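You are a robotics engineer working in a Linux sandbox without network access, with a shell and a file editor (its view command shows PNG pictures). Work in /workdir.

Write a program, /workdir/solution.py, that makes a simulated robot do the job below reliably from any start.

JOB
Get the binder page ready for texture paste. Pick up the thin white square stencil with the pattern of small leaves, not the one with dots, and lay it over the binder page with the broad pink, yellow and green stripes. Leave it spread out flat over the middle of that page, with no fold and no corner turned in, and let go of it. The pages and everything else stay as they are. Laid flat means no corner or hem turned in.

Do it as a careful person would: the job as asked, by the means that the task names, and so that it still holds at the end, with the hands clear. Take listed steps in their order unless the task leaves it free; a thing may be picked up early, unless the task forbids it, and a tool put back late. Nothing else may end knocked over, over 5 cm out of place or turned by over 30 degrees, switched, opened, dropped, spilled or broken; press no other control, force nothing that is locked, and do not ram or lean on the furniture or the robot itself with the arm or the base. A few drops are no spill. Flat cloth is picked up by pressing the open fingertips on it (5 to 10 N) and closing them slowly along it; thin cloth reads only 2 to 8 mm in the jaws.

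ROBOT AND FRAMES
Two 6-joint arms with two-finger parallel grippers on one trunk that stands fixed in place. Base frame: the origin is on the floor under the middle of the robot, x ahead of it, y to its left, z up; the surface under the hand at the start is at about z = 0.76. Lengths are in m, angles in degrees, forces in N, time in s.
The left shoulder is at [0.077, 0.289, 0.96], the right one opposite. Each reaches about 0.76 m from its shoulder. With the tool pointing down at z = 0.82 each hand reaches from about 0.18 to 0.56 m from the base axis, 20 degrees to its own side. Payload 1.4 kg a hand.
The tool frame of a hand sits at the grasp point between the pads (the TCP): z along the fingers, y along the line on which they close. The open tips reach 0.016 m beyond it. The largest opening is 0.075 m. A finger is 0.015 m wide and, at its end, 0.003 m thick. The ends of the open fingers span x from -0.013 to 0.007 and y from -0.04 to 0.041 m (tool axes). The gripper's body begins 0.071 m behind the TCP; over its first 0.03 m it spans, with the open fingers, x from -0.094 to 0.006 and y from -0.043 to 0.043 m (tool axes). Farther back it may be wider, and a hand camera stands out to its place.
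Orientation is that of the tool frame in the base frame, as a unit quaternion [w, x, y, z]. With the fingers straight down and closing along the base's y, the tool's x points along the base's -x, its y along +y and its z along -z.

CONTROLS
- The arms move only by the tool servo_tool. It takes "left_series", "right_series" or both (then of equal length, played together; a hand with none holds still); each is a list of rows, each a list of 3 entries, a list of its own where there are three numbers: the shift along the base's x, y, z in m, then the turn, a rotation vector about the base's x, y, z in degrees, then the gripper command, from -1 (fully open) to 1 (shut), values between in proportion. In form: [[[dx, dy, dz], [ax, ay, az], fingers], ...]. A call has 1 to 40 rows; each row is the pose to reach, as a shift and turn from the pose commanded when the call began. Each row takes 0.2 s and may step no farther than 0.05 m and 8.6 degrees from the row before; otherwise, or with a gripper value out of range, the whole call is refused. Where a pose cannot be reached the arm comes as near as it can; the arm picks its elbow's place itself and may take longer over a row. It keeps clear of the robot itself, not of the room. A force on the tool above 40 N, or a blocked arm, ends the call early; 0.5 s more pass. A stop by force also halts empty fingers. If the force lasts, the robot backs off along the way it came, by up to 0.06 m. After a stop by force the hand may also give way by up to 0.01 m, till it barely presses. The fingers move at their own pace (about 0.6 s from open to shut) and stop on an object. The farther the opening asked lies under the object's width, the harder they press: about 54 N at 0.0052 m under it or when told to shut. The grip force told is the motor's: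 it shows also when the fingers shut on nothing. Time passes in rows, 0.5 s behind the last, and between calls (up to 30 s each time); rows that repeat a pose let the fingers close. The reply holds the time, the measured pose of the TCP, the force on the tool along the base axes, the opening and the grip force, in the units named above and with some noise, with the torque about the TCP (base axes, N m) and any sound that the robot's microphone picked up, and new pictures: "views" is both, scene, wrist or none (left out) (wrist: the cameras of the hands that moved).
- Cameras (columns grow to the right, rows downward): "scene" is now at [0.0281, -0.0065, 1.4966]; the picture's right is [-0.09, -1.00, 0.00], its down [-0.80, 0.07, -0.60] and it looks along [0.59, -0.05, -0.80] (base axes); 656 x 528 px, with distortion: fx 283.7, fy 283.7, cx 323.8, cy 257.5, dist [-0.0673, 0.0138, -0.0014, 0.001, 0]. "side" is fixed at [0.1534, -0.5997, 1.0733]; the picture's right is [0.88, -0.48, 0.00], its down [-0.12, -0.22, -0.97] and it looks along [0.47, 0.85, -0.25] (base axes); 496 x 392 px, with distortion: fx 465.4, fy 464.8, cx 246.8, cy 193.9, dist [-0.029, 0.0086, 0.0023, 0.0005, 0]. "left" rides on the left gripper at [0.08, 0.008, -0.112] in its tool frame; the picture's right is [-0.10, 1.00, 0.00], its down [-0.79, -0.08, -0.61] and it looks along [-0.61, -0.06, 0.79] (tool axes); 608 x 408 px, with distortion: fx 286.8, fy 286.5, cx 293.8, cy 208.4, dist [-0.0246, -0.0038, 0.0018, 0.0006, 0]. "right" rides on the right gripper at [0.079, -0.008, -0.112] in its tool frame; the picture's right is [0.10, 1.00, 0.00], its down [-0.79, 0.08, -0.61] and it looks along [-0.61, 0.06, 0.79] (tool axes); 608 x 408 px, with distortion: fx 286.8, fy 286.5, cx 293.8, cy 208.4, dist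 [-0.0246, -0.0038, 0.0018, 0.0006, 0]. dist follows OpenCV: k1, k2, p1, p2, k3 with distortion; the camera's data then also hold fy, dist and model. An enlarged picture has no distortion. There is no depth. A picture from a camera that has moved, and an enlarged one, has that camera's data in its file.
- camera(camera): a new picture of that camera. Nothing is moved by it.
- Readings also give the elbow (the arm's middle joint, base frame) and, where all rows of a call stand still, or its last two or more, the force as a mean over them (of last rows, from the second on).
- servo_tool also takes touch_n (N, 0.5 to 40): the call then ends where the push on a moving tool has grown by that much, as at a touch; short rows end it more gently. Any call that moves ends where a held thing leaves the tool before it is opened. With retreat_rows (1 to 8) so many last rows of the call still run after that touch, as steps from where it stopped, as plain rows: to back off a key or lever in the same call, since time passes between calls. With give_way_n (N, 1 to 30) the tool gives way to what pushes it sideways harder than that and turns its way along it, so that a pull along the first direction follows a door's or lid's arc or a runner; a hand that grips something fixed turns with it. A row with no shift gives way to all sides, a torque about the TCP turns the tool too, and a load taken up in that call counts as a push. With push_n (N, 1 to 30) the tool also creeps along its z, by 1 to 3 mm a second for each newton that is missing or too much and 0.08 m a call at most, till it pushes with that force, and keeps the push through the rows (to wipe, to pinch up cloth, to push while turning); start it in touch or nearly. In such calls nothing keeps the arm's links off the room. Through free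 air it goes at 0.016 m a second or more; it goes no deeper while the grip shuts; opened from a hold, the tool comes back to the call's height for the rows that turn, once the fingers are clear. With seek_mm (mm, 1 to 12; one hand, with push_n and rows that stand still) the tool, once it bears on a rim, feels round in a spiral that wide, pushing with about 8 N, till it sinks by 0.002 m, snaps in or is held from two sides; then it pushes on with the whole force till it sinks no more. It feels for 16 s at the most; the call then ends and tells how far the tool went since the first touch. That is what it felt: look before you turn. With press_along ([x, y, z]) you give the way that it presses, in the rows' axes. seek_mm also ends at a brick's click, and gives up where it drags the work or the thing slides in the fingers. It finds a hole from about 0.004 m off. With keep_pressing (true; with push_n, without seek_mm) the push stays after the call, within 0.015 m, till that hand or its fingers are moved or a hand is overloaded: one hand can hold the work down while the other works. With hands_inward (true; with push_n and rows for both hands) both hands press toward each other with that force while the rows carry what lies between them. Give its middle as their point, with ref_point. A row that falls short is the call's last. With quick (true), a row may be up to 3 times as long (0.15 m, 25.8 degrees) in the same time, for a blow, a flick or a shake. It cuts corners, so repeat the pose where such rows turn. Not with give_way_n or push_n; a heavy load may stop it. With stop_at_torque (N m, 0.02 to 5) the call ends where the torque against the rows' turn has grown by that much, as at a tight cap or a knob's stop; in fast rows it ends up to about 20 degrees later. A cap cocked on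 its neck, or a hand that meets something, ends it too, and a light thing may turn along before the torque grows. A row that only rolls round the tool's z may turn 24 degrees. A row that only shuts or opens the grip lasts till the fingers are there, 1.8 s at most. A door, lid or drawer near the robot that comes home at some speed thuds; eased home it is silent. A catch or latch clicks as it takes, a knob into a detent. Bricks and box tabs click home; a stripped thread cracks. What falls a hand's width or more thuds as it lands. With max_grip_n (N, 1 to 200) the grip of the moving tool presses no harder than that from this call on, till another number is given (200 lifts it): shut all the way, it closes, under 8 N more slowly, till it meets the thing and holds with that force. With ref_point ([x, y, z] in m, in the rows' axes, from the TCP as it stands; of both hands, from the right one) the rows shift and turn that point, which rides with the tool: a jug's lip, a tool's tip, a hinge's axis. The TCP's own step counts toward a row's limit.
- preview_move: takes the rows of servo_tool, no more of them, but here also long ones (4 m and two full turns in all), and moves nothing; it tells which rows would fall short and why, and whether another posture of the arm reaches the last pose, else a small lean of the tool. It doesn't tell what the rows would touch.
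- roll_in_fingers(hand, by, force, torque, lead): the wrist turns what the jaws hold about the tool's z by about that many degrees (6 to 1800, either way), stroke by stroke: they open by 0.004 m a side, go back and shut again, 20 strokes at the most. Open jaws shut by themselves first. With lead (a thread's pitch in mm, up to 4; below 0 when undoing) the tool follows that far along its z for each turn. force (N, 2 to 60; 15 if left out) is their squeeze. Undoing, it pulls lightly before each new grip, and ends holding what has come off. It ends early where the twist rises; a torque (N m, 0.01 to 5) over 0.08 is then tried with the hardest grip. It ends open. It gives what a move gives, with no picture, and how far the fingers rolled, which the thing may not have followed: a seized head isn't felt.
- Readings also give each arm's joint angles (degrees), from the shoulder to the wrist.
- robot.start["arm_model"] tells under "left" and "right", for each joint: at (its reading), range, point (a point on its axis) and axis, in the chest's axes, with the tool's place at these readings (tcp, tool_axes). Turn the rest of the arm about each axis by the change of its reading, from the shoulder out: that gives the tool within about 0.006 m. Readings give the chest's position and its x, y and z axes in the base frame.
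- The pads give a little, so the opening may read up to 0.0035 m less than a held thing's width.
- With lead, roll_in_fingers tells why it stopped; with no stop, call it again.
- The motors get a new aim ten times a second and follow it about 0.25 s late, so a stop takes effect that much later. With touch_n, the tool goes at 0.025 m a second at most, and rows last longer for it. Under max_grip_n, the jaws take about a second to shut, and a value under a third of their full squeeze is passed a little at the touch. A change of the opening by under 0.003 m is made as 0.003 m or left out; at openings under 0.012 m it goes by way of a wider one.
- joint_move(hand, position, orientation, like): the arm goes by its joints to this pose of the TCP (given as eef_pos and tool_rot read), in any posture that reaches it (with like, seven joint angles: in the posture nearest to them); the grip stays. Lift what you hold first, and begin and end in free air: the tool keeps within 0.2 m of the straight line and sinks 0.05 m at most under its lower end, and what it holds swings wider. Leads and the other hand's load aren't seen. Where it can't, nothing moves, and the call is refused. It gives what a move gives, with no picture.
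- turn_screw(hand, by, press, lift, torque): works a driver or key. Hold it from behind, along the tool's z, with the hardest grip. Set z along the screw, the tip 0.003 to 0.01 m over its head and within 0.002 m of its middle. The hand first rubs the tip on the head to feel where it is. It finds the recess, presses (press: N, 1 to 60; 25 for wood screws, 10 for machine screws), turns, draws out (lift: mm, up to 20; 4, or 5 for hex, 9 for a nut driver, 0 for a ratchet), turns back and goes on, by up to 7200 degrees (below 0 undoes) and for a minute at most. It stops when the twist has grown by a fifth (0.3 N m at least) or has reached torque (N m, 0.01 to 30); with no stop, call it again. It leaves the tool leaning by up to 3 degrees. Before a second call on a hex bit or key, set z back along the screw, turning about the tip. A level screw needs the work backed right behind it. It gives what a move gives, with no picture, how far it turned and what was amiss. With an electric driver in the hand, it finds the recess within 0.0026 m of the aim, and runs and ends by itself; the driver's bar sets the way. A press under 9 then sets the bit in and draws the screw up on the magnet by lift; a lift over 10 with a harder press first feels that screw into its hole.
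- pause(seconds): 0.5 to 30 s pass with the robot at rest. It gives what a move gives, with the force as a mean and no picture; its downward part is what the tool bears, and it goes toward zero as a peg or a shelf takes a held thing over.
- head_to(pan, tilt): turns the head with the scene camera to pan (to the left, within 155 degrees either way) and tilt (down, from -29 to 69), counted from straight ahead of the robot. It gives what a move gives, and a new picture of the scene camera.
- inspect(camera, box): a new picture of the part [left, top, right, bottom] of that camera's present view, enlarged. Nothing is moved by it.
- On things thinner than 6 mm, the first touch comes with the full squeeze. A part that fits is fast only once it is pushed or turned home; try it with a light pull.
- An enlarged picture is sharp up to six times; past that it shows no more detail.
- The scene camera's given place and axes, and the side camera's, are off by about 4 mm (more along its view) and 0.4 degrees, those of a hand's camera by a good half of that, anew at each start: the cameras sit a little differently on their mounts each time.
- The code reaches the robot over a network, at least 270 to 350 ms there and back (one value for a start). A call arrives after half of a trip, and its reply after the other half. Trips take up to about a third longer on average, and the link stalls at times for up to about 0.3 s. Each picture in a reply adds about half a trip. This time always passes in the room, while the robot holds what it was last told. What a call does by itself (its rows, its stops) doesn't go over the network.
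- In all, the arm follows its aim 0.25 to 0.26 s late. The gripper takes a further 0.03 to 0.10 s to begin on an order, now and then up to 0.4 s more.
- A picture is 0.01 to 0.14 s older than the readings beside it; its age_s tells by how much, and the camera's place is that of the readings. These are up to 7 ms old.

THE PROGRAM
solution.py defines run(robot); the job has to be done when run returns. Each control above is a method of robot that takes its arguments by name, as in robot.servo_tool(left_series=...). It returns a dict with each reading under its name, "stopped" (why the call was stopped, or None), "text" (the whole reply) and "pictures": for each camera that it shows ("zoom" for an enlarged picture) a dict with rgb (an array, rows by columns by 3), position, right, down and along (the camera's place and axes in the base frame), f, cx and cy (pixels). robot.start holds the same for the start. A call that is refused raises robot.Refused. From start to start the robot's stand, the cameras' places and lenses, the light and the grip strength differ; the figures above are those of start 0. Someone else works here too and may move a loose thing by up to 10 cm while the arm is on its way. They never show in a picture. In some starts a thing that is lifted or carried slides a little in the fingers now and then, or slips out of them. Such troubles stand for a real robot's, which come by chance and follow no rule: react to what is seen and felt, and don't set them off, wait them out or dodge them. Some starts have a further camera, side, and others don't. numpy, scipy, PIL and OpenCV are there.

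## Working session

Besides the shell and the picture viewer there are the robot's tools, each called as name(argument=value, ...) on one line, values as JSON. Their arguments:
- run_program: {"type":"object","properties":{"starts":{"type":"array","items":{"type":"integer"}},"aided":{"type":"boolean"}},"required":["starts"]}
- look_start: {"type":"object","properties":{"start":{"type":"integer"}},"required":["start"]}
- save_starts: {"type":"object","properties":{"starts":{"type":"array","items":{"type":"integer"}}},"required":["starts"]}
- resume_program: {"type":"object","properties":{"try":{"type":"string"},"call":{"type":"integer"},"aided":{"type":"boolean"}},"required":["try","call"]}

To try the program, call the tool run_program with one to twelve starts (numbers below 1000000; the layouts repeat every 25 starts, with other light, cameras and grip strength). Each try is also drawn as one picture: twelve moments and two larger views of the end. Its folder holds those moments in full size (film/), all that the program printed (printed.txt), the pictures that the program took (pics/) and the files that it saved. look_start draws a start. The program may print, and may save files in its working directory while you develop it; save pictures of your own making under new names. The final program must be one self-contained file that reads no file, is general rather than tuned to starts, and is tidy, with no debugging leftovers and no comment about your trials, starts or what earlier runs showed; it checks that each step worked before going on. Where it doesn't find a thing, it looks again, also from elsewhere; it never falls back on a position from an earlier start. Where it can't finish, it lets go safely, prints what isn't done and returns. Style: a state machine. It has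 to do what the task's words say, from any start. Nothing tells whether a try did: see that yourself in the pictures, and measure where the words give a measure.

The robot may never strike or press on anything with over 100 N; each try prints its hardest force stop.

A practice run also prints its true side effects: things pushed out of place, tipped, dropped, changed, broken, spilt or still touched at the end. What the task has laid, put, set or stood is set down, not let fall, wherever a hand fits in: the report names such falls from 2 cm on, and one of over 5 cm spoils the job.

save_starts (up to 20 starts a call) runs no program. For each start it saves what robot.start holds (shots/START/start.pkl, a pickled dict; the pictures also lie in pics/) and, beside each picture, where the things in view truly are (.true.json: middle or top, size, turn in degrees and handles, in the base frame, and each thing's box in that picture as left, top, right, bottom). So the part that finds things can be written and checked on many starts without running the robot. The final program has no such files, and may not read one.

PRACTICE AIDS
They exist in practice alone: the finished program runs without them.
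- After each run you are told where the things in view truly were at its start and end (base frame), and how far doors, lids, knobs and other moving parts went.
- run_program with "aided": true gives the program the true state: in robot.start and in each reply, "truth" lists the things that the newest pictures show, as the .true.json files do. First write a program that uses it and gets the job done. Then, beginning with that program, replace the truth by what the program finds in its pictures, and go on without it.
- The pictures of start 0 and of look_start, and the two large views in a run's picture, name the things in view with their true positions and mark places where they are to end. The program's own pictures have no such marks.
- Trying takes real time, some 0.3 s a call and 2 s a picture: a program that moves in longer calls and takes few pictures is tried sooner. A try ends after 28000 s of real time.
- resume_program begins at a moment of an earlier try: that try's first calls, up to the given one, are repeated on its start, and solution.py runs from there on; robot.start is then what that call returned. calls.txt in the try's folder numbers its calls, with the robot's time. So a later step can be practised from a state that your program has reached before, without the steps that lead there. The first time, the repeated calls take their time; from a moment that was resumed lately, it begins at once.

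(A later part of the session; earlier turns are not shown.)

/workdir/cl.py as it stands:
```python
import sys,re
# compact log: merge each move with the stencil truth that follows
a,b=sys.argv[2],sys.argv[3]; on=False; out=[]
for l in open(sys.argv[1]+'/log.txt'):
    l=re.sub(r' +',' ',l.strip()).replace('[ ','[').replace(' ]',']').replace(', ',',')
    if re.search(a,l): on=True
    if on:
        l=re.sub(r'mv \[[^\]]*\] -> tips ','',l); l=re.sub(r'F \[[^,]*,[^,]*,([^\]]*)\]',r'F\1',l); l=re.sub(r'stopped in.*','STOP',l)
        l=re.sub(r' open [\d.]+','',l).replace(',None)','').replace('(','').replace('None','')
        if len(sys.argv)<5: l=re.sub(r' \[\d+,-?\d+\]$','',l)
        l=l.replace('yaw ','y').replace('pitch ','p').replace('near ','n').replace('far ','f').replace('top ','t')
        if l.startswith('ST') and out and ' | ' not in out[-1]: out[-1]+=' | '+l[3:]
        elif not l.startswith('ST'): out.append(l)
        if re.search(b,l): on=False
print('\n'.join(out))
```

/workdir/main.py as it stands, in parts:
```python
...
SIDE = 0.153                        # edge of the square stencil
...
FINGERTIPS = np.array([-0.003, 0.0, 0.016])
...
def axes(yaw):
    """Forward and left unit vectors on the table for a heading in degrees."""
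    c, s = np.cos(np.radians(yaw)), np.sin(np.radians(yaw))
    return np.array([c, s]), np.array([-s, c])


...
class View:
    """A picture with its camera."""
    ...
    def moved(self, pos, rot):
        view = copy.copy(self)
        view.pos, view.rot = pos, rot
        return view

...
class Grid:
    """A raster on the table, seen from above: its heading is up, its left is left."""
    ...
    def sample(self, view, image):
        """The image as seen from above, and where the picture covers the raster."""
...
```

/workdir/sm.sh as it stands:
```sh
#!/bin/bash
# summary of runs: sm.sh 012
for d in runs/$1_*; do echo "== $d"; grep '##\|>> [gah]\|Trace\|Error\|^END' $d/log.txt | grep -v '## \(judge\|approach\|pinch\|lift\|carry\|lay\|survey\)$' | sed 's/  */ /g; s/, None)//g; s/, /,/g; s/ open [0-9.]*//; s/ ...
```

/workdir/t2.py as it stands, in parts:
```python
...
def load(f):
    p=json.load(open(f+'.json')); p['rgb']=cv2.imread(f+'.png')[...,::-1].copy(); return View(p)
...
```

run_program(starts=[13,15,17], aided=true)

```text
start 13: the program ran to its end; ended at 343 s after 237 calls; force stops 0; side effects: none; picture: runs/014_start13/film.png
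truly, at the start (base frame, m): leaf stencil middle [0.38, -0.25, 0.76], its own corners [[0.3, -0.177, 0.76], [0.307, -0.33, 0.76], [0.46, -0.323, 0.76], [0.453, -0.17, 0.76]], 100% lying open; spot of the striped binder page top [0.602, -0.084, 0.76], turned -90.0 degrees; heart print wing cutout middle [0.45, 0.181, 0.761], its own corners [[0.435, 0.202, 0.76], [0.426, 0.17, 0.761], [0.463, 0.147, 0.765], [0.477, 0.207, 0.76]], 100% lying open; jar lid middle [0.535, 0.073, 0.809], turned -78.0 degrees; small lace butterfly middle [0.465, 0.19, 0.762], its own corners [[0.441, 0.21, 0.761], [0.441, 0.17, 0.762], [0.486, 0.161, 0.763], [0.491, 0.214, 0.761]], 100% lying open; seven-leaf sprig cutout middle [0.459, 0.208, 0.762], its own corners [[0.432, 0.226, 0.763], [0.441, 0.199, 0.762], [0.477, 0.191, 0.762], [0.486, 0.213, 0.762]], 100% lying open; tall verse card middle [0.32, -0.45, 0.76], its own corners [[0.263, -0.432, 0.76], [0.288, -0.5, 0.76], [0.377, -0.468, 0.76], [0.352, -0.4, 0.76]], 100% lying open; texture paste jar middle [0.535, 0.073, 0.786], turned -78.0 degrees; long rose cutout middle [0.484, 0.198, 0.761], its own corners [[0.443, 0.226, 0.761], [0.471, 0.181, 0.761], [0.53, 0.176, 0.761], [0.466, 0.231, 0.761]], 100% lying open; rainbow binder page middle [0.605, -0.229, 0.761], its own corners [[0.5, -0.156, 0.761], [0.5, -0.302, 0.761], [0.71, -0.302, 0.761], [0.71, -0.157, 0.761]], 100% lying open; thin-veined lace butterfly middle [0.493, 0.202, 0.762], its own corners [[0.473, 0.222, 0.763], [0.473, 0.186, 0.763], [0.513, 0.173, 0.762], [0.504, 0.235, 0.762]], 100% lying open; spotted lace butterfly middle [0.496, 0.202, 0.763], its own corners [[0.474, 0.222, 0.763], [0.474, 0.182, 0.763], [0.515, 0.164, 0.763], [0.515, 0.24, 0.763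]], 100% lying open; narrow heart print cutout middle [0.502, 0.2, 0.76], its own corners [[0.478, 0.221, 0.76], [0.491, 0.173, 0.76], [0.504, 0.173, 0.76], [0.54, 0.212, 0.76]], 100% lying open; paste spatula middle [0.541, -0.422, 0.769], turned 6.0 degrees; striped binder page middle [0.602, -0.084, 0.761], its own corners [[0.495, -0.013, 0.761], [0.5, -0.161, 0.762], [0.709, -0.154, 0.761], [0.704, -0.006, 0.761]], 100% lying open; long-winged lace butterfly middle [0.514, 0.213, 0.761], its own corners [[0.491, 0.23, 0.761], [0.496, 0.19, 0.762], [0.538, 0.19, 0.761], [0.529, 0.243, 0.762]], 100% lying open
truly, at the end (base frame, m): leaf stencil middle [0.383, -0.256, 0.762], its own corners [[0.302, -0.184, 0.766], [0.311, -0.336, 0.766], [0.463, -0.327, 0.76], [0.454, -0.175, 0.76]], 100% lying open; spot of the striped binder page top [0.602, -0.084, 0.76], turned -90.0 degrees; tall verse card middle [0.32, -0.45, 0.76], its own corners [[0.263, -0.432, 0.76], [0.288, -0.5, 0.76], [0.377, -0.468, 0.76], [0.352, -0.4, 0.76]], 100% lying open; ink blending tool middle [0.47, -0.5, 0.797], turned -90.0 degrees; coral ink pad lid middle [0.462, -0.582, 0.773], turned -97.0 degrees; coral ink pad middle [0.462, -0.582, 0.767], turned -97.0 degrees; paste spatula middle [0.541, -0.422, 0.769], turned 6.0 degrees; kraft card middle [0.5, 0.36, 0.761], its own corners [[0.452, 0.401, 0.761], [0.447, 0.326, 0.761], [0.548, 0.318, 0.761], [0.554, 0.394, 0.761]], 100% lying open; blank binder page middle [0.54, 0.505, 0.76], its own corners [[0.434, 0.577, 0.76], [0.436, 0.429, 0.76], [0.646, 0.433, 0.76], [0.644, 0.581, 0.76]], 100% lying open; teal ink pad lid middle [0.457, -0.681, 0.773], turned -85.0 degrees; seven-leaf sprig cutout middle [0.459, 0.208, 0.762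], its own corners [[0.432, 0.226, 0.763], [0.441, 0.199, 0.762], [0.477, 0.191, 0.762], [0.486, 0.213, 0.762]], 100% lying open; teal ink pad middle [0.457, -0.681, 0.767], turned -85.0 degrees; small lace butterfly middle [0.465, 0.19, 0.762], its own corners [[0.441, 0.21, 0.761], [0.441, 0.17, 0.762], [0.486, 0.161, 0.763], [0.491, 0.214, 0.761]], 100% lying open; heart print wing cutout middle [0.45, 0.181, 0.761], its own corners [[0.435, 0.202, 0.76], [0.426, 0.17, 0.761], [0.463, 0.147, 0.765], [0.477, 0.207, 0.76]], 100% lying open; long rose cutout middle [0.484, 0.198, 0.761], its own corners [[0.443, 0.226, 0.761], [0.471, 0.181, 0.761], [0.53, 0.176, 0.761], [0.466, 0.231, 0.761]], 100% lying open; thin-veined lace butterfly middle [0.493, 0.202, 0.762], its own corners [[0.473, 0.222, 0.763], [0.473, 0.186, 0.763], [0.513, 0.173, 0.762], [0.504, 0.235, 0.762]], 100% lying open
truly, parts that move: punch's lever turns from 0 (shut) to 17 (open) degrees: -0 at the start, -0 to -0 on the way, -0 at the end

start 15: the program ran to its end; ended at 285 s after 184 calls; force stops 0; side effects: none; picture: runs/014_start15/film.png
truly, at the start (base frame, m): leaf stencil middle [0.38, -0.25, 0.76], its own corners [[0.3, -0.177, 0.76], [0.307, -0.33, 0.76], [0.46, -0.323, 0.76], [0.453, -0.17, 0.76]], 100% lying open; spot of the striped binder page top [0.602, -0.084, 0.76], turned -90.0 degrees; heart print wing cutout middle [0.45, 0.181, 0.761], its own corners [[0.435, 0.202, 0.76], [0.426, 0.17, 0.761], [0.463, 0.147, 0.765], [0.477, 0.207, 0.76]], 100% lying open; jar lid middle [0.535, 0.073, 0.809], turned -78.0 degrees; small lace butterfly middle [0.465, 0.19, 0.762], its own corners [[0.441, 0.21, 0.761], [0.441, 0.17, 0.762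], [0.486, 0.161, 0.763], [0.491, 0.214, 0.761]], 100% lying open; seven-leaf sprig cutout middle [0.459, 0.208, 0.762], its own corners [[0.432, 0.226, 0.763], [0.441, 0.199, 0.762], [0.477, 0.191, 0.762], [0.486, 0.213, 0.762]], 100% lying open; long rose cutout middle [0.484, 0.198, 0.761], its own corners [[0.443, 0.226, 0.761], [0.471, 0.181, 0.761], [0.53, 0.176, 0.761], [0.466, 0.231, 0.761]], 100% lying open; texture paste jar middle [0.535, 0.073, 0.786], turned -78.0 degrees; tall verse card middle [0.32, -0.45, 0.76], its own corners [[0.263, -0.432, 0.76], [0.288, -0.5, 0.76], [0.377, -0.468, 0.76], [0.352, -0.4, 0.76]], 100% lying open; thin-veined lace butterfly middle [0.493, 0.202, 0.762], its own corners [[0.473, 0.222, 0.763], [0.473, 0.186, 0.763], [0.513, 0.173, 0.762], [0.504, 0.235, 0.762]], 100% lying open; rainbow binder page middle [0.605, -0.229, 0.761], its own corners [[0.5, -0.156, 0.761], [0.5, -0.302, 0.761], [0.71, -0.302, 0.761], [0.71, -0.157, 0.761]], 100% lying open; spotted lace butterfly middle [0.496, 0.202, 0.763], its own corners [[0.474, 0.222, 0.763], [0.474, 0.182, 0.763], [0.515, 0.164, 0.763], [0.515, 0.24, 0.763]], 100% lying open; narrow heart print cutout middle [0.502, 0.2, 0.76], its own corners [[0.478, 0.221, 0.76], [0.491, 0.173, 0.76], [0.504, 0.173, 0.76], [0.54, 0.212, 0.76]], 100% lying open; striped binder page middle [0.602, -0.084, 0.761], its own corners [[0.495, -0.013, 0.761], [0.5, -0.161, 0.762], [0.709, -0.154, 0.761], [0.704, -0.006, 0.761]], 100% lying open; long-winged lace butterfly middle [0.514, 0.213, 0.761], its own corners [[0.491, 0.23, 0.761], [0.496, 0.19, 0.762], [0.538, 0.19, 0.761], [0.529, 0.243, 0.762]], 100% lying open; paste spatula middle [0.541, -0.422, 0.769], turned 6.0 degrees
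truly, at the end (base frame, m): leaf stencil middle [0.348, -0.277, 0.764], its own corners [[0.279, -0.198, 0.779], [0.27, -0.349, 0.775], [0.42, -0.357, 0.763], [0.428, -0.205, 0.766]], 100% lying open; spot of the striped binder page top [0.602, -0.084, 0.76], turned -90.0 degrees; tall verse card middle [0.32, -0.45, 0.76], its own corners [[0.263, -0.432, 0.76], [0.288, -0.5, 0.76], [0.377, -0.468, 0.76], [0.352, -0.4, 0.76]], 100% lying open; ink blending tool middle [0.47, -0.5, 0.797], turned -90.0 degrees; coral ink pad lid middle [0.462, -0.582, 0.773], turned -97.0 degrees; coral ink pad middle [0.462, -0.582, 0.767], turned -97.0 degrees; kraft card middle [0.5, 0.36, 0.761], its own corners [[0.452, 0.401, 0.761], [0.447, 0.326, 0.761], [0.548, 0.318, 0.761], [0.554, 0.394, 0.761]], 100% lying open; paste spatula middle [0.541, -0.422, 0.769], turned 6.0 degrees; blank binder page middle [0.54, 0.505, 0.76], its own corners [[0.434, 0.577, 0.76], [0.436, 0.429, 0.76], [0.646, 0.433, 0.76], [0.644, 0.581, 0.76]], 100% lying open; seven-leaf sprig cutout middle [0.459, 0.208, 0.762], its own corners [[0.432, 0.226, 0.763], [0.441, 0.199, 0.762], [0.477, 0.191, 0.762], [0.486, 0.213, 0.762]], 100% lying open; teal ink pad lid middle [0.457, -0.681, 0.773], turned -85.0 degrees; teal ink pad middle [0.457, -0.681, 0.767], turned -85.0 degrees; small lace butterfly middle [0.465, 0.19, 0.762], its own corners [[0.441, 0.21, 0.761], [0.441, 0.17, 0.762], [0.486, 0.161, 0.763], [0.491, 0.214, 0.761]], 100% lying open; heart print wing cutout middle [0.45, 0.181, 0.761], its own corners [[0.435, 0.202, 0.76], [0.426, 0.17, 0.761], [0.463, 0.147, 0.765], [0.477, 0.207, 0.76]], 100% lying open; long rose cutout middle [0.484, 0.198, 0.761], its own corners [[0.443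, 0.226, 0.761], [0.471, 0.181, 0.761], [0.53, 0.176, 0.761], [0.466, 0.231, 0.761]], 100% lying open; thin-veined lace butterfly middle [0.493, 0.202, 0.762], its own corners [[0.473, 0.222, 0.763], [0.473, 0.186, 0.763], [0.513, 0.173, 0.762], [0.504, 0.235, 0.762]], 100% lying open

start 17: the program ran to its end; ended at 383 s after 255 calls; force stops 0; side effects: none; picture: runs/014_start17/film.png
truly, at the start (base frame, m): leaf stencil middle [0.38, -0.2, 0.76], its own corners [[0.3, -0.127, 0.76], [0.307, -0.28, 0.76], [0.46, -0.273, 0.76], [0.453, -0.12, 0.76]], 100% lying open; spot of the striped binder page top [0.602, -0.034, 0.76], turned -90.0 degrees; heart print wing cutout middle [0.45, 0.231, 0.761], its own corners [[0.435, 0.252, 0.76], [0.426, 0.22, 0.761], [0.463, 0.197, 0.765], [0.477, 0.257, 0.76]], 100% lying open; jar lid middle [0.535, 0.123, 0.809], turned -78.0 degrees; small lace butterfly middle [0.465, 0.24, 0.762], its own corners [[0.441, 0.26, 0.761], [0.441, 0.22, 0.762], [0.486, 0.211, 0.763], [0.491, 0.265, 0.761]], 100% lying open; seven-leaf sprig cutout middle [0.459, 0.258, 0.762], its own corners [[0.432, 0.276, 0.763], [0.441, 0.25, 0.762], [0.477, 0.241, 0.762], [0.486, 0.263, 0.762]], 100% lying open; texture paste jar middle [0.535, 0.123, 0.786], turned -78.0 degrees; long rose cutout middle [0.484, 0.248, 0.761], its own corners [[0.443, 0.276, 0.761], [0.471, 0.231, 0.761], [0.53, 0.226, 0.761], [0.466, 0.281, 0.761]], 100% lying open; thin-veined lace butterfly middle [0.493, 0.252, 0.762], its own corners [[0.472, 0.272, 0.763], [0.472, 0.237, 0.763], [0.513, 0.223, 0.762], [0.504, 0.285, 0.762]], 100% lying open; spotted lace butterfly middle [0.496, 0.252, 0.763], its own corners [[0.474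, 0.272, 0.763], [0.474, 0.232, 0.763], [0.515, 0.214, 0.763], [0.515, 0.29, 0.763]], 100% lying open; narrow heart print cutout middle [0.502, 0.251, 0.76], its own corners [[0.477, 0.271, 0.76], [0.491, 0.223, 0.76], [0.504, 0.223, 0.76], [0.54, 0.262, 0.76]], 100% lying open; long-winged lace butterfly middle [0.514, 0.263, 0.761], its own corners [[0.491, 0.28, 0.761], [0.496, 0.24, 0.762], [0.538, 0.24, 0.761], [0.529, 0.294, 0.762]], 100% lying open; word strip middle [0.557, 0.201, 0.762], its own corners [[0.51, 0.224, 0.761], [0.601, 0.171, 0.76], [0.605, 0.178, 0.76], [0.514, 0.231, 0.761]], 100% lying open; wide rose spray cutout middle [0.577, 0.193, 0.761], its own corners [[0.554, 0.219, 0.761], [0.558, 0.175, 0.76], [0.593, 0.158, 0.762], [0.598, 0.206, 0.76]], 100% lying open; tall verse card middle [0.32, -0.4, 0.76], its own corners [[0.263, -0.382, 0.76], [0.288, -0.45, 0.76], [0.377, -0.418, 0.76], [0.352, -0.35, 0.76]], 100% lying open; striped binder page middle [0.602, -0.034, 0.761], its own corners [[0.495, 0.037, 0.761], [0.5, -0.111, 0.762], [0.709, -0.104, 0.761], [0.704, 0.044, 0.761]], 100% lying open
truly, at the end (base frame, m): leaf stencil middle [0.386, -0.194, 0.763], its own corners [[0.309, -0.119, 0.767], [0.311, -0.27, 0.771], [0.463, -0.27, 0.76], [0.461, -0.117, 0.76]], 100% lying open; spot of the striped binder page top [0.602, -0.034, 0.76], turned -90.0 degrees; tall verse card middle [0.32, -0.4, 0.76], its own corners [[0.263, -0.382, 0.76], [0.288, -0.45, 0.76], [0.377, -0.418, 0.76], [0.352, -0.35, 0.76]], 100% lying open; ink blending tool middle [0.47, -0.45, 0.797], turned -90.0 degrees; coral ink pad lid middle [0.462, -0.532, 0.773], turned -97.0 degrees; coral ink pad middle [0.462, -0.532, 0.767], turned -97.0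 degrees; kraft card middle [0.5, 0.41, 0.761], its own corners [[0.452, 0.451, 0.761], [0.446, 0.376, 0.761], [0.548, 0.369, 0.761], [0.554, 0.444, 0.761]], 100% lying open; teal ink pad lid middle [0.457, -0.631, 0.773], turned -85.0 degrees; paste spatula middle [0.542, -0.372, 0.769], turned 6.0 degrees; seven-leaf sprig cutout middle [0.459, 0.258, 0.762], its own corners [[0.432, 0.276, 0.763], [0.441, 0.25, 0.762], [0.477, 0.241, 0.762], [0.486, 0.263, 0.762]], 100% lying open; teal ink pad middle [0.457, -0.631, 0.767], turned -85.0 degrees; heart print wing cutout middle [0.45, 0.231, 0.761], its own corners [[0.435, 0.252, 0.76], [0.426, 0.22, 0.761], [0.463, 0.197, 0.765], [0.477, 0.257, 0.76]], 100% lying open; small lace butterfly middle [0.465, 0.24, 0.762], its own corners [[0.441, 0.26, 0.761], [0.441, 0.22, 0.762], [0.486, 0.211, 0.763], [0.491, 0.265, 0.761]], 100% lying open; long rose cutout middle [0.484, 0.248, 0.761], its own corners [[0.443, 0.276, 0.761], [0.471, 0.231, 0.761], [0.53, 0.226, 0.761], [0.466, 0.281, 0.761]], 100% lying open; thin-veined lace butterfly middle [0.493, 0.252, 0.762], its own corners [[0.472, 0.272, 0.763], [0.472, 0.237, 0.763], [0.513, 0.223, 0.762], [0.504, 0.285, 0.762]], 100% lying open; spotted lace butterfly middle [0.496, 0.252, 0.763], its own corners [[0.474, 0.272, 0.763], [0.474, 0.232, 0.763], [0.515, 0.214, 0.763], [0.515, 0.29, 0.763]], 100% lying open
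```

```bash
cd /workdir; ./sm.sh 014 60 | grep -v '## survey\|after lift\|held\|^END' | sed 's/\[602,-[0-9]*\]//; s/\[602,[0-9]*\]//'
```

```text
== runs/014_start13
## RES ST [380,-250,0] y3 p0 n153 f153 cz [0,0,0,0] t0 None
## TRIAL 57,3,33,0)
## drawn [5.3 8.6]
 grip [35.3 -1.5] -0.2
## RES ST [379,-250,0] y4 p0 n153 f152 cz [0,0,0,0] t0 
## TRIAL 57,3,30,0)
## drawn [8.5 8.6]
 grip [40.8 -0.4] -0.1
## RES ST [376,-250,0] y4 p0 n152 f152 cz [0,0,0,0] t0 
## TRIAL 57,3,27,0)
## drawn [5.9 9. ]
 grip [38. -1.] -0.1
## RES ST [375,-252,0] y4 p0 n152 f153 cz [0,0,0,0] t0 
## TRIAL 57,3,27,25)
## drawn [5.2 8.9]
 grip [38.4 -1. ] 0.1
## RES ST [375,-255,0] y5 p0 n153 f153 cz [0,0,0,0] t0 
## TRIAL 54,0,27,0)
## drawn [6.1 9.6]
## drawn [ 8.6 10.4]
 grip [36.7 -0.2] 0.0
## HELD ST [376,-254,129] y2 p-3 n38 f108 cz [99,101,92,94] t169 
## RES ST [378,-252,1] y3 p-2 n152 f152 cz [5,4,0,0] t9 
## TRIAL 54,0,27,25)
## drawn [ 7.2 11. ]
 grip [40.1 -3.4] -0.3
## HELD ST [380,-250,127] y3 p2 n42 f118 cz [98,90,95,101] t163 
## RES ST [383,-256,2] y3 p-2 n152 f152 cz [6,6,0,0] t11 
== runs/014_start15
## RES ST [380,-250,0] y3 p0 n153 f153 cz [0,0,0,0] t0 None
## TRIAL 60,6,30,0)
## drawn [-2.4 7.6]
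## drawn [-0.1 -2.9]
## drawn [4.7 8.1]
 grip [34.8 5.3] -0.7
## RES ST [378,-244,3] y1 p-4 n152 f153 cz [11,14,4,2] t14 
## TRIAL 57,3,30,0)
## drawn [-3.8 8.9]
## drawn [4.5 7.5]
## drawn [-2.8 -2.2]
 grip [35.5 -8.6] 1.5
## RES ST [373,-245,4] y3 p-5 n152 f152 cz [20,15,3,7] t20 
## TRIAL 57,3,30,25)
## drawn [-6.8 5.8]
## drawn [-5. 5.4]
## drawn [ 1.2 -0.2]
 grip [ 33.4 -12.6] -6.7
## RES ST [369,-261,4] y-2 p-5 n152 f152 cz [20,15,4,6] t20 
## TRIAL 54,3,30,0)
 grip [ 33.4 -12.6] -6.7
## RES ST [362,-262,4] y-1 p-5 n152 f152 cz [20,15,4,6] t20 
## TRIAL 54,0,30,0)
## drawn [-1.7 5.6]
## drawn [-6. 7.2]
## drawn [ 1.3 -1.1]
 grip [ 35.9 -11.9] 0.3
## RES ST [356,-276,4] y-3 p-5 n151 f152 cz [19,15,3,6] t19 
## TRIAL 54,0,27,0)
 grip [ 35.9 -11.9] 0.3
## RES ST [348,-277,4] y-3 p-5 n151 f152 cz [19,15,3,6] t19 
== runs/014_start17
## RES ST [380,-200,0] y3 p0 n153 f153 cz [0,0,0,0] t0 None
## TRIAL 57,6,30,0)
## drawn [7. 8.1]
 grip [34.8 -0.6] -0.0
## RES ST [380,-201,0] y2 p0 n152 f153 cz [0,0,0,0] t0 
## TRIAL 57,6,30,25)
## drawn [6.7 8.3]
 grip [38.1 0.1] 0.3
## RES ST [380,-202,0] y3 p0 n153 f152 cz [0,0,0,0] t0 
## TRIAL 57,3,30,25)
## drawn [7. 9.1]
 grip [38.7 0.4] 0.3
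## HELD ST [382,-197,127] y2 p-11 n40 f116 cz [111,111,82,83] t179 
## RES ST [387,-200,1] y2 p-1 n152 f152 cz [4,3,0,0] t8 
## TRIAL 57,0,30,25)
## drawn [6.8 9.6]
 grip [37.1 0.8] 0.6
## RES ST [383,-198,2] y2 p-2 n151 f152 cz [3,7,0,0] t11 
## TRIAL 57,0,27,25)
## drawn [8.7 9.1]
 grip [35.5 -0.2] -0.0
## HELD ST [375,-193,138] y2 p-2 n35 f104 cz [108,108,102,104] t178 
## RES ST [384,-196,2] y3 p-3 n152 f152 cz [7,9,0,0] t15 
## TRIAL 54,0,27,25)
## drawn [ 9.5 12. ]
 grip [37.2 1.5] 0.3
## HELD ST [383,-189,136] y2 p-4 n36 f109 cz [108,110,100,99] t179 
## RES ST [386,-194,3] y0 p-3 n151 f153 cz [7,11,0,0] t17 
```

```bash
cd /workdir && python3 cl.py runs/014_start15 '## approach' 'XXXX' | grep -v '^## \(survey\|judge\|approach\)' | cut -c1-150 | head -62
```

```text
7 [299.1 -440.5 221.] [-0.3 0.2 -0.7] F-1.8 w 75.0 0.0
8 [350.4 -249.4 88.8] [3.4 0.4 0.4] F1.6 w 75.0 0.0 | [380,-250,0] y3 p0 n153 f153 cz [0,0,0,0] t0
9 sight True [350.4 -250.8 95.5] [4.1 0.3 0.8] off [-0. -1.4 6.6]
10 [349. -250.2 49.1] [2.7 0. 0.6] F2.5 w 75.0 0.1
11 sight True [349.2 -250.4 48.9] [2.6 0. 0.6] off [0.2 -1.5 6.4]
12 [348.3 -250.1 30.2] [2.6 -0.3 0.2] F2.5 w 75.0 0.2
13 sight True [348.4 -250.9 30.4] [2.6 -0.4 0.3] off [0.2 -2.3 6.6]
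14 [348.6 -249.6 16.4] [2.6 -0. -0.2] F2.2 w 75.0 0.0
15 sight True [348.6 -249.6 16.4] [2.6 -0.1 -0.2] off [0.2 -2.3 6.6]
## pinch
16 [348.8 -249.1 6.8] [2.6 -0.1 -0.1] F-0.2 w 75.0 0.0 STOP
17 [349. -248.8 5.4] [2.7 -0.1 -0.2] F12.7 w 75.0 0.0
18 sight True [348.7 -248.9 6.3] [2.8 -0.1 -0.2] off [-0. -2.3 7.5]
19 [348.9 -248.8 6.3] [2.8 -0.3 -0.2] F13.0 w 60.0 2.1 | [380,-249,5] y3 p0 n136 f150 cz [0,0,1,1] t20
## drawn [-2.4 7.6]
21 [348. -249.7 6.1] [2.8 -0.5 0.] F13.7 w 74.5 0.1 | [379,-247,3] y2 p1 n152 f152 cz [6,2,3,10] t10
22 [348. -249.7 6.] [2.8 -0.5 0.] F15.0 w 74.5 0.1
23 sight True [349.4 -252.2 6.4] [3.3 -2.7 -2.3] off [1.4 -4.9 7.9]
24 [348.8 -253.3 9.6] [3.2 -3. -2.5] F1.6 w 59.5 0.0 STOP | [377,-244,2] y2 p-2 n153 f152 cz [10,5,0,3] t10
## drawn [-0.1 -2.9]
26 [351.4 -252.5 8.6] [3.3 -2.2 -2.4] F0.3 w 75.0 0.0 | [378,-244,2] y2 p-2 n152 f152 cz [9,4,0,4] t9
27 [351.6 -252.4 6.7] [3.2 -2.2 -2.5] F13.9 w 75.0 0.0 | [378,-244,1] y2 p-0 n152 f152 cz [7,1,0,7] t7
28 sight True [352.3 -255.6 6.6] [3.4 -0.8 -2.] off [2. -8.1 7.8]
29 [352.7 -256.1 6.6] [3.4 -1. -2.] F13.8 w 60.0 2.0 | [378,-244,5] y2 p0 n137 f149 cz [0,0,1,0] t20
## drawn [4.7 8.1]
>> grip [34.8 5.3] -0.7
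## lift
31 [352.4 -255.7 7.7] [3.4 -1. -2.] F1.9 w 59.9 0.8 | [378,-245,4] y2 p0 n138 f152 cz [0,0,1,1] t20
32 [351.8 -255.9 8.8] [3.4 -1.1 -2.] F-0.8 w 56.0 1.2 | [377,-243,5] y2 p0 n140 f152 cz [0,0,1,1] t20
33 [350.6 -255.8 9.9] [3.5 -1.3 -1.9] F-2.3 w 55.9 0.0 | [377,-244,3] y2 p-3 n153 f153 cz [11,13,5,2] t13
34 [349. -256.3 11.9] [3.5 -1.6 -2.1] F-2.2 w 52.8 0.0 | [378,-244,3] y1 p-4 n152 f153 cz [11,14,4,2] t14
35 [346.9 -256.1 14.5] [3.5 -2. -2.] F-1.3 w 52.8 0.0
36 [347.1 -256.5 17.1] [3.5 -2.3 -2.2] F-2.2 w 49.8 0.0
37 [346.8 -256.4 19.9] [3.5 -2.2 -2.2] F-1.2 w 46.7 0.0
38 [347.1 -256.2 24.9] [3.5 -2.1 -2.2] F-2.0 w 46.7 0.1
39 [347.2 -256.3 29.8] [3.6 -1.8 -2.2] F-2.0 w 43.9 0.0
40 [347.4 -256.3 34.8] [3.6 -2. -2.2] F-2.1 w 43.9 0.2
41 [346.2 -256.7 39.4] [3.5 -2.3 -2.2] F-2.6 w 40.9 0.0
42 [346.8 -256.9 44.8] [3.5 -2. -2.] F-2.5 w 37.8 0.0
43 [347.7 -256.3 50.3] [3.5 -2.3 -2.2] F-2.4 w 34.8 0.0
44 [346.6 -256.5 55.1] [3.5 -2.2 -2.2] F-2.1 w 31.7 0.1
45 [347.1 -256.8 59.6] [3.6 -2. -2.2] F-1.8 w 28.9 0.0
46 [349.2 -256.3 139.8] [3.6 -2.1 -2.2] F-1.6 w 28.9 0.0
47 flaps False
>> after lift ST [378,-244,3] y1 p-4 n152 f153 cz [11,14,4,2] t14
48 [300.6 -440. 225.4] [-0.2 0.8 -0.5] F-1.7 w 28.9 0.0
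>> page [609.7 -80.4] 2.1 stencil [384.4 -241.9] 1.8
## RES ST [378,-244,3] y1 p-4 n152 f153 cz [11,14,4,2] t14
## TRIAL 57,3,30,0)
52 [301. -439.9 225.9] [-0.1 0.8 -0.7] F-0.8 w 74.9 0.1
53 [345. -243.9 87.2] [1.8 0. 0.8] F1.7 w 74.9 0.0
54 sight True [344.6 -245.7 93.3] [2.5 0.3 0.9] off [-0.4 -1.8 6.1]
55 [349.1 -242.5 51.4] [1.7 0.6 0.2] F2.3 w 74.9 0.0
56 sight True [349.5 -242.6 51.6] [1.6 0.4 0.3] off [0. -1.9 6.2]
57 [344.3 -242.5 28.8] [1.7 -0.1 0.2] F2.0 w 74.9 0.0
58 sight True [344.7 -243. 29.2] [1.8 -0.4 0.4] off [0.4 -2.4 6.6]
59 [347.3 -243.1 17.6] [1.9 -0.1 -0.1] F3.2 w 74.9 0.0
60 sight True [346.8 -243.4 17.5] [1.9 0. -0.1] off [-0.1 -2.6 6.5]
## pinch
61 [347.3 -243.7 6.8] [1.8 0. -0.1] F0.2 w 74.9 0.0 STOP | [376,-244,4] y2 p2 n152 f152 cz [6,6,14,10] t14
62 [346.8 -243.3 5.3] [1.9 -0.3 -0.4] F12.6 w 74.9 0.1 | [376,-244,4] y2 p3 n152 f152 cz [4,6,15,11] t15
63 sight True [348. -242.9 8.] [2. -5.2 -0.3] off [1.1 -2.1 9.2]
```

```bash
cd /workdir && for s in 11 14 16 12; do echo == $s; python3 cl.py runs/013_start$s '## pinch' '## lift' | cut -c1-140; done
```

```text
== 11
## pinch
16 [350.7 -251.9 3.] [3. -0.2 0.] F0.1 w 74.9 0.0 STOP
17 [351.1 -252.1 1.7] [3. -0.1 0.] F11.2 w 74.9 0.0
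18 sight True [351. -251.1 2.5] [3.2 -0.1 -0.] off [7.2 -4.3 3.2]
19 [351.1 -251.1 2.5] [3.2 -0.1 0.1] F12.1 w 53.6 2.1 | [379,-249,5] y3 p0 n129 f151 cz [0,0,1,1] t23
## drawn [-0.7 10.]
21 [350.6 -251.1 2.5] [3.3 -0.3 0.3] F11.2 w 74.9 0.0 | [379,-254,0] y3 p0 n152 f153 cz [0,0,0,0] t0
22 [350.6 -251.1 2.3] [3.2 -0.3 0.3] F14.5 w 74.9 0.1
23 sight True [351.3 -247.1 2.3] [2.7 -0.2 0.1] off [7.9 -0.2 3.2]
24 [351.7 -248.8 2.2] [2.6 -0.5 0.] F13.8 w 53.2 2.1 | [379,-249,3] y3 p0 n141 f151 cz [0,0,1,1] t16
## drawn [0.9 -0.1]
26 [351.8 -248.3 2.3] [2.4 -0.5 0.1] F12.6 w 74.5 0.2 | [380,-255,0] y3 p0 n152 f153 cz [0,0,0,0] t0
27 [351.8 -248.3 2.1] [2.4 -0.5 0.1] F14.6 w 74.5 0.1 | [380,-255,0] y3 p0 n152 f152 cz [0,0,0,0] t0
28 sight True [351.7 -247.1 2.] [2.8 -0.3 0.1] off [7.9 1. 3.1]
29 [352.1 -247.6 2.] [3.1 -0.2 -0.1] F14.9 w 53.6 2.6 | [379,-254,6] y3 p0 n130 f150 cz [0,0,0,2] t22
## drawn [5.7 9.4]
>> grip [36.8 -4.9] 0.2
## lift
== 14
## pinch
16 [337.5 -196.9 5.] [2.4 0. 0.1] F0.4 w 75.0 0.1 STOP | [380,-200,0] y3 p0 n152 f152 cz [0,0,0,0] t0
17 [339.5 -195.7 3.2] [2.5 0.4 0.3] F11.4 w 75.0 0.0 | [381,-199,0] y2 p0 n153 f152 cz [0,0,0,0] t0
18 sight True [338.1 -196.4 4.3] [2.8 0.2 0.3] off [-8.4 -1.6 4.9]
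19 [338.2 -196. 4.3] [2.8 0.3 0.3] F11.2 w 54.5 0.3 | [381,-200,5] y2 p1 n130 f151 cz [0,0,2,1] t22
## drawn [6.9 10.2]
21 [337.3 -196.3 4.5] [2.4 -0.1 0.5] F10.8 w 74.8 0.1 | [381,-206,0] y1 p0 n152 f152 cz [0,0,0,0] t0
22 [337.4 -196.6 4.2] [2.4 -0.1 0.5] F14.0 w 74.8 0.1
23 sight True [336.6 -189.6 4.3] [3.5 -0.1 0.4] off [-9.1 5.4 5.]
24 [337. -189.8 4.4] [3.8 -0.1 0.3] F12.6 w 53.8 4.1 | [381,-204,6] y2 p0 n131 f150 cz [0,0,0,2] t22
## drawn [9.7 9.9]
>> grip [38.1 -8.5] -1.0
## lift
== 16
## pinch
16 [340. -206.6 1.4] [2.7 -0.1 0.1] F0.8 w 74.9 0.3 STOP | [379,-200,0] y3 p0 n152 f152 cz [0,0,0,0] t0
17 [339.6 -206.7 0.4] [2.7 -0.1 -0.1] F11.5 w 74.9 0.1
18 sight True [340.1 -206.1 1.2] [2.8 -0.2 0.1] off [-0.7 -6.5 1.5]
19 [340.2 -206.9 1.1] [2.8 -0.3 0.3] F10.7 w 52.8 2.3 | [379,-200,5] y2 p1 n129 f151 cz [0,0,2,2] t22
## drawn [5.8 9.3]
21 [340.7 -205.6 1.3] [2.7 -0.3 0.3] F10.9 w 74.6 0.1 | [380,-207,0] y2 p0 n152 f153 cz [0,0,0,0] t0
22 [340.7 -205.8 1.1] [2.7 -0.3 0.3] F13.8 w 74.6 0.1
23 sight True [339.7 -199.1 1.2] [3.1 -0.2 0.1] off [-1.8 0.2 1.6]
24 [339.7 -199.7 1.2] [3.1 -0.2 -0.] F13.9 w 52.3 3.2 | [379,-205,6] y3 p0 n132 f149 cz [0,0,0,2] t22
## drawn [9.4 8.8]
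>> grip [38.2 -8.7] -0.4
## lift
== 12
## pinch
16 [336. -203.8 -0.4] [3. 0. 0.1] F0.4 w 74.9 0.2 STOP | [379,-200,0] y3 p0 n153 f153 cz [0,0,0,0] t0
17 [336.3 -203.3 -1.1] [3. 0.2 0.2] F10.3 w 74.9 0.0 | [379,-199,0] y3 p0 n152 f152 cz [0,0,0,0] t0
18 sight True [337.3 -203.8 -0.4] [2.9 0.1 0.1] off [-4. -2.5 -0.4]
19 [337.2 -203.2 -0.6] [2.9 0.1 0.1] F12.6 w 53.6 2.3 | [379,-200,4] y2 p1 n130 f151 cz [0,0,2,2] t21
## drawn [8.4 9.]
21 [338.8 -202.2 -0.4] [2.8 0.3 0.2] F11.6 w 74.1 0.0 | [379,-205,0] y3 p0 n152 f152 cz [0,0,0,0] t0
22 [338.9 -202.2 -0.6] [2.8 0.3 0.1] F14.0 w 74.1 0.0
23 sight True [338.6 -196. -0.6] [2.2 0.5 0.2] off [-4.3 3.7 -0.3]
24 [338.7 -195.9 -0.5] [2.1 0.2 0.3] F14.1 w 54.0 1.9 | [379,-204,5] y4 p0 n129 f151 cz [0,0,1,1] t22
## drawn [8.3 9.9]
>> grip [35.9 -7.5] 0.9
## lift
```

```bash
cd /workdir && python3 - <<'E'
import pickle,numpy as np,cv2
L=pickle.load(open('runs/014_start15/log.pkl','rb'))
for n in (19,21,24): 
    print(n,L[n-1][2]['stopped'], '|', [l for l in L[n-1][2]['text'].split('\n') if 'sound' in l or 'heard' in l])
ims=[]
for d,ns in (('013_start11',(18,20)),('014_start15',(18,20))):
    L=pickle.load(open(f'runs/{d}/log.pkl','rb'))
    row=[]
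    for n in ns:
        im=L[n-1][2]['pictures']['right']['rgb'].astype(np.float32)[20:300]
        m=np.percentile(im,80); row.append(np.clip((im-m)*3+190,0,255))
    ims.append(np.hstack(row))
cv2.imwrite('v/a.png',np.vstack(ims)[...,::-1])
E
```

```text
19 None | []
21 None | []
24 stopped in row 5 (right hand): the held thing left the tool; the commanded pose is now the measured one | [][ WARN:0@0.166] global loadsave.cpp:1063 imwrite_ Unsupported depth image for selected encoder is fallbacked to CV_8U.
```

View /workdir/v/a.png

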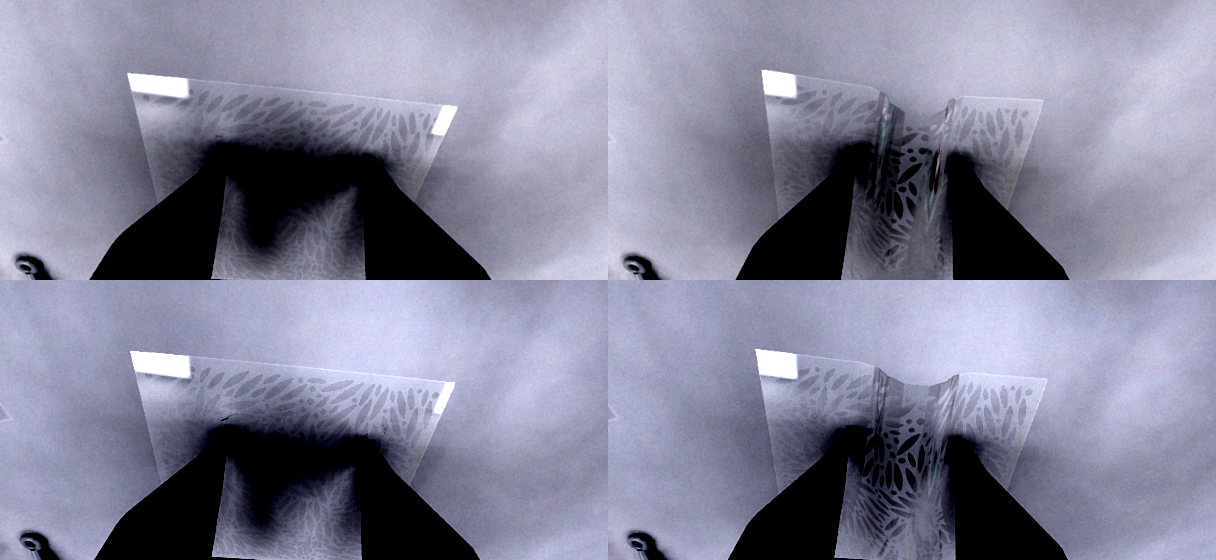

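```bash
cd /workdir
cat > t9.py <<'E'
import pickle,glob,sys,numpy as np,cv2
from main import *
def rims(view,tips,yaw,mid):
    ahead,left=axes(yaw)
    g=Grid(tips[:2]-0.018*ahead+mid*left,0.013,0.10,yaw,cell=0.0005)
    top,_=g.sample(view,view.rgb.astype(np.float32))
    level=cv2.GaussianBlur(np.log(top.mean(2)+5),(0,0),1.0,sigmaY=4)
    y=-(np.arange(g.w)-g.w//2)*g.cell
    out=[]
    for side in (-1,1):
        step=side*(np.roll(level,-3,1)-np.roll(level,3,1))
        prof=np.clip(step,-0.04,0.04).mean(0)
        win=(side*y>SIDE/2-0.018)&(side*y<SIDE/2+0.005)
        out.append(side*y[win][prof[win].argmax()])
    return np.array(out)
for d in sorted(glob.glob('runs/01[0-9]_*')):
    L=pickle.load(open(d+'/log.pkl','rb')); txt=open(d+'/log.txt').read().split('\n')
    out=[]
    for i,l in enumerate(txt):
        if not l.startswith('## drawn'): continue
        sl=[x for x in txt[:i] if 'sight' in x][-1]; n=int(sl.split()[0])
        import re
        nums=[np.array(x.split(),float) for x in re.findall(r'\[([^\]]*)\]',sl)]
        tips=nums[0]/1000+[0,0,.76]; yaw,tilt,roll=nums[1]
        if tilt>15: continue
        R=Rotation.from_euler('ZYX',[yaw,-tilt,roll],degrees=True).as_matrix()@np.diag([-1.,1,-1])
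        def rd(r):
            w,x,y,z=r['right_tool_rot']; Q=Rotation.from_quat([x,y,z,w]).as_matrix(); return np.array(r['right_eef_pos'])+Q@FINGERTIPS,Q
        p0,Q0=rd(L[n-2][2]); skew=R@Q0.T; off=tips-p0
        res=[];ws=[]
        for k in (n,n+2):
            if L[k-1][0]!='camera': break
            p,Q=rd(L[k-2][2]); v=View(L[k-1][2]['pictures']['right']); v=v.moved(p+off+skew@(v.pos-p),skew@v.rot)
            st=[t for t in L[k-1][2]['truth'] if t['name']=='leaf stencil']
            if not st: break
            oc=np.array(st[0]['own_corners']); ws.append(np.linalg.norm(oc[0]-oc[1]))
            if k==n: mid=(oc[:2,:2].mean(0)-tips[:2])@axes(yaw)[1]; t0=tips; ed=rims(v,t0,yaw,mid); mid+=(ed[1]-ed[0])/2
            res.append(rims(v,t0,yaw,mid))
        if len(res)==2:
            dr=1000*(res[0]-res[1]); old=[float(x) for x in re.findall(r'-?[\d.]+',l)]
            out.append('%.0f:(%.0f+%.0f|%.0f+%.0f)'%(1000*(ws[0]-ws[1]),*dr,*old))
    print(d[5:],*out[:11])
E
python3 t9.py
```

```text
010_start0
011_start3
011_start4
011_start5
012_start4 23:(10+11|6+11) 23:(10+11|10+10)
012_start5 26:(11+11|8+11)
012_start6 23:(9+12|9+11)
012_start7 17:(-22+4|6+4) 24:(-20+-5|9+12)
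012_start8 25:(11+11|8+11)
012_start9 21:(10+9|10+10)
013_start10 25:(10+10|9+10)
013_start11 24:(11+10|-1+10) 11:(9+-1|1+-0) 22:(11+9|6+9)
013_start12 22:(9+9|8+9) 23:(9+10|8+10)
013_start14 23:(8+11|7+10) 22:(11+10|10+10)
013_start16 23:(10+10|6+9) 20:(10+8|9+9)
013_start25 24:(12+10|11+9)
014_start13 19:(8+8|5+9) 20:(8+9|8+9) 21:(8+8|6+9) 21:(9+9|5+9) 22:(9+10|6+10) 23:(10+11|9+10) 24:(9+11|7+11)
014_start15 17:(7+7|-2+8) -1:(1+-9|-0+-3) 15:(-18+3|5+8) 20:(13+9|-4+9) 18:(-5+1|4+8) 0:(14+0|-3+-2) 17:(-12+-9|-7+6) 16:(11+-8|-5+5) 6:(-9+-16|1+-0) 19:(15+-22|-2+6) 18:(-1+-6|-6+7)
014_start17 20:(8+8|7+8) 20:(9+9|7+8) 22:(8+9|7+9) 22:(9+10|7+10) 23:(10+10|9+9) 29:(12+13|10+12)
```

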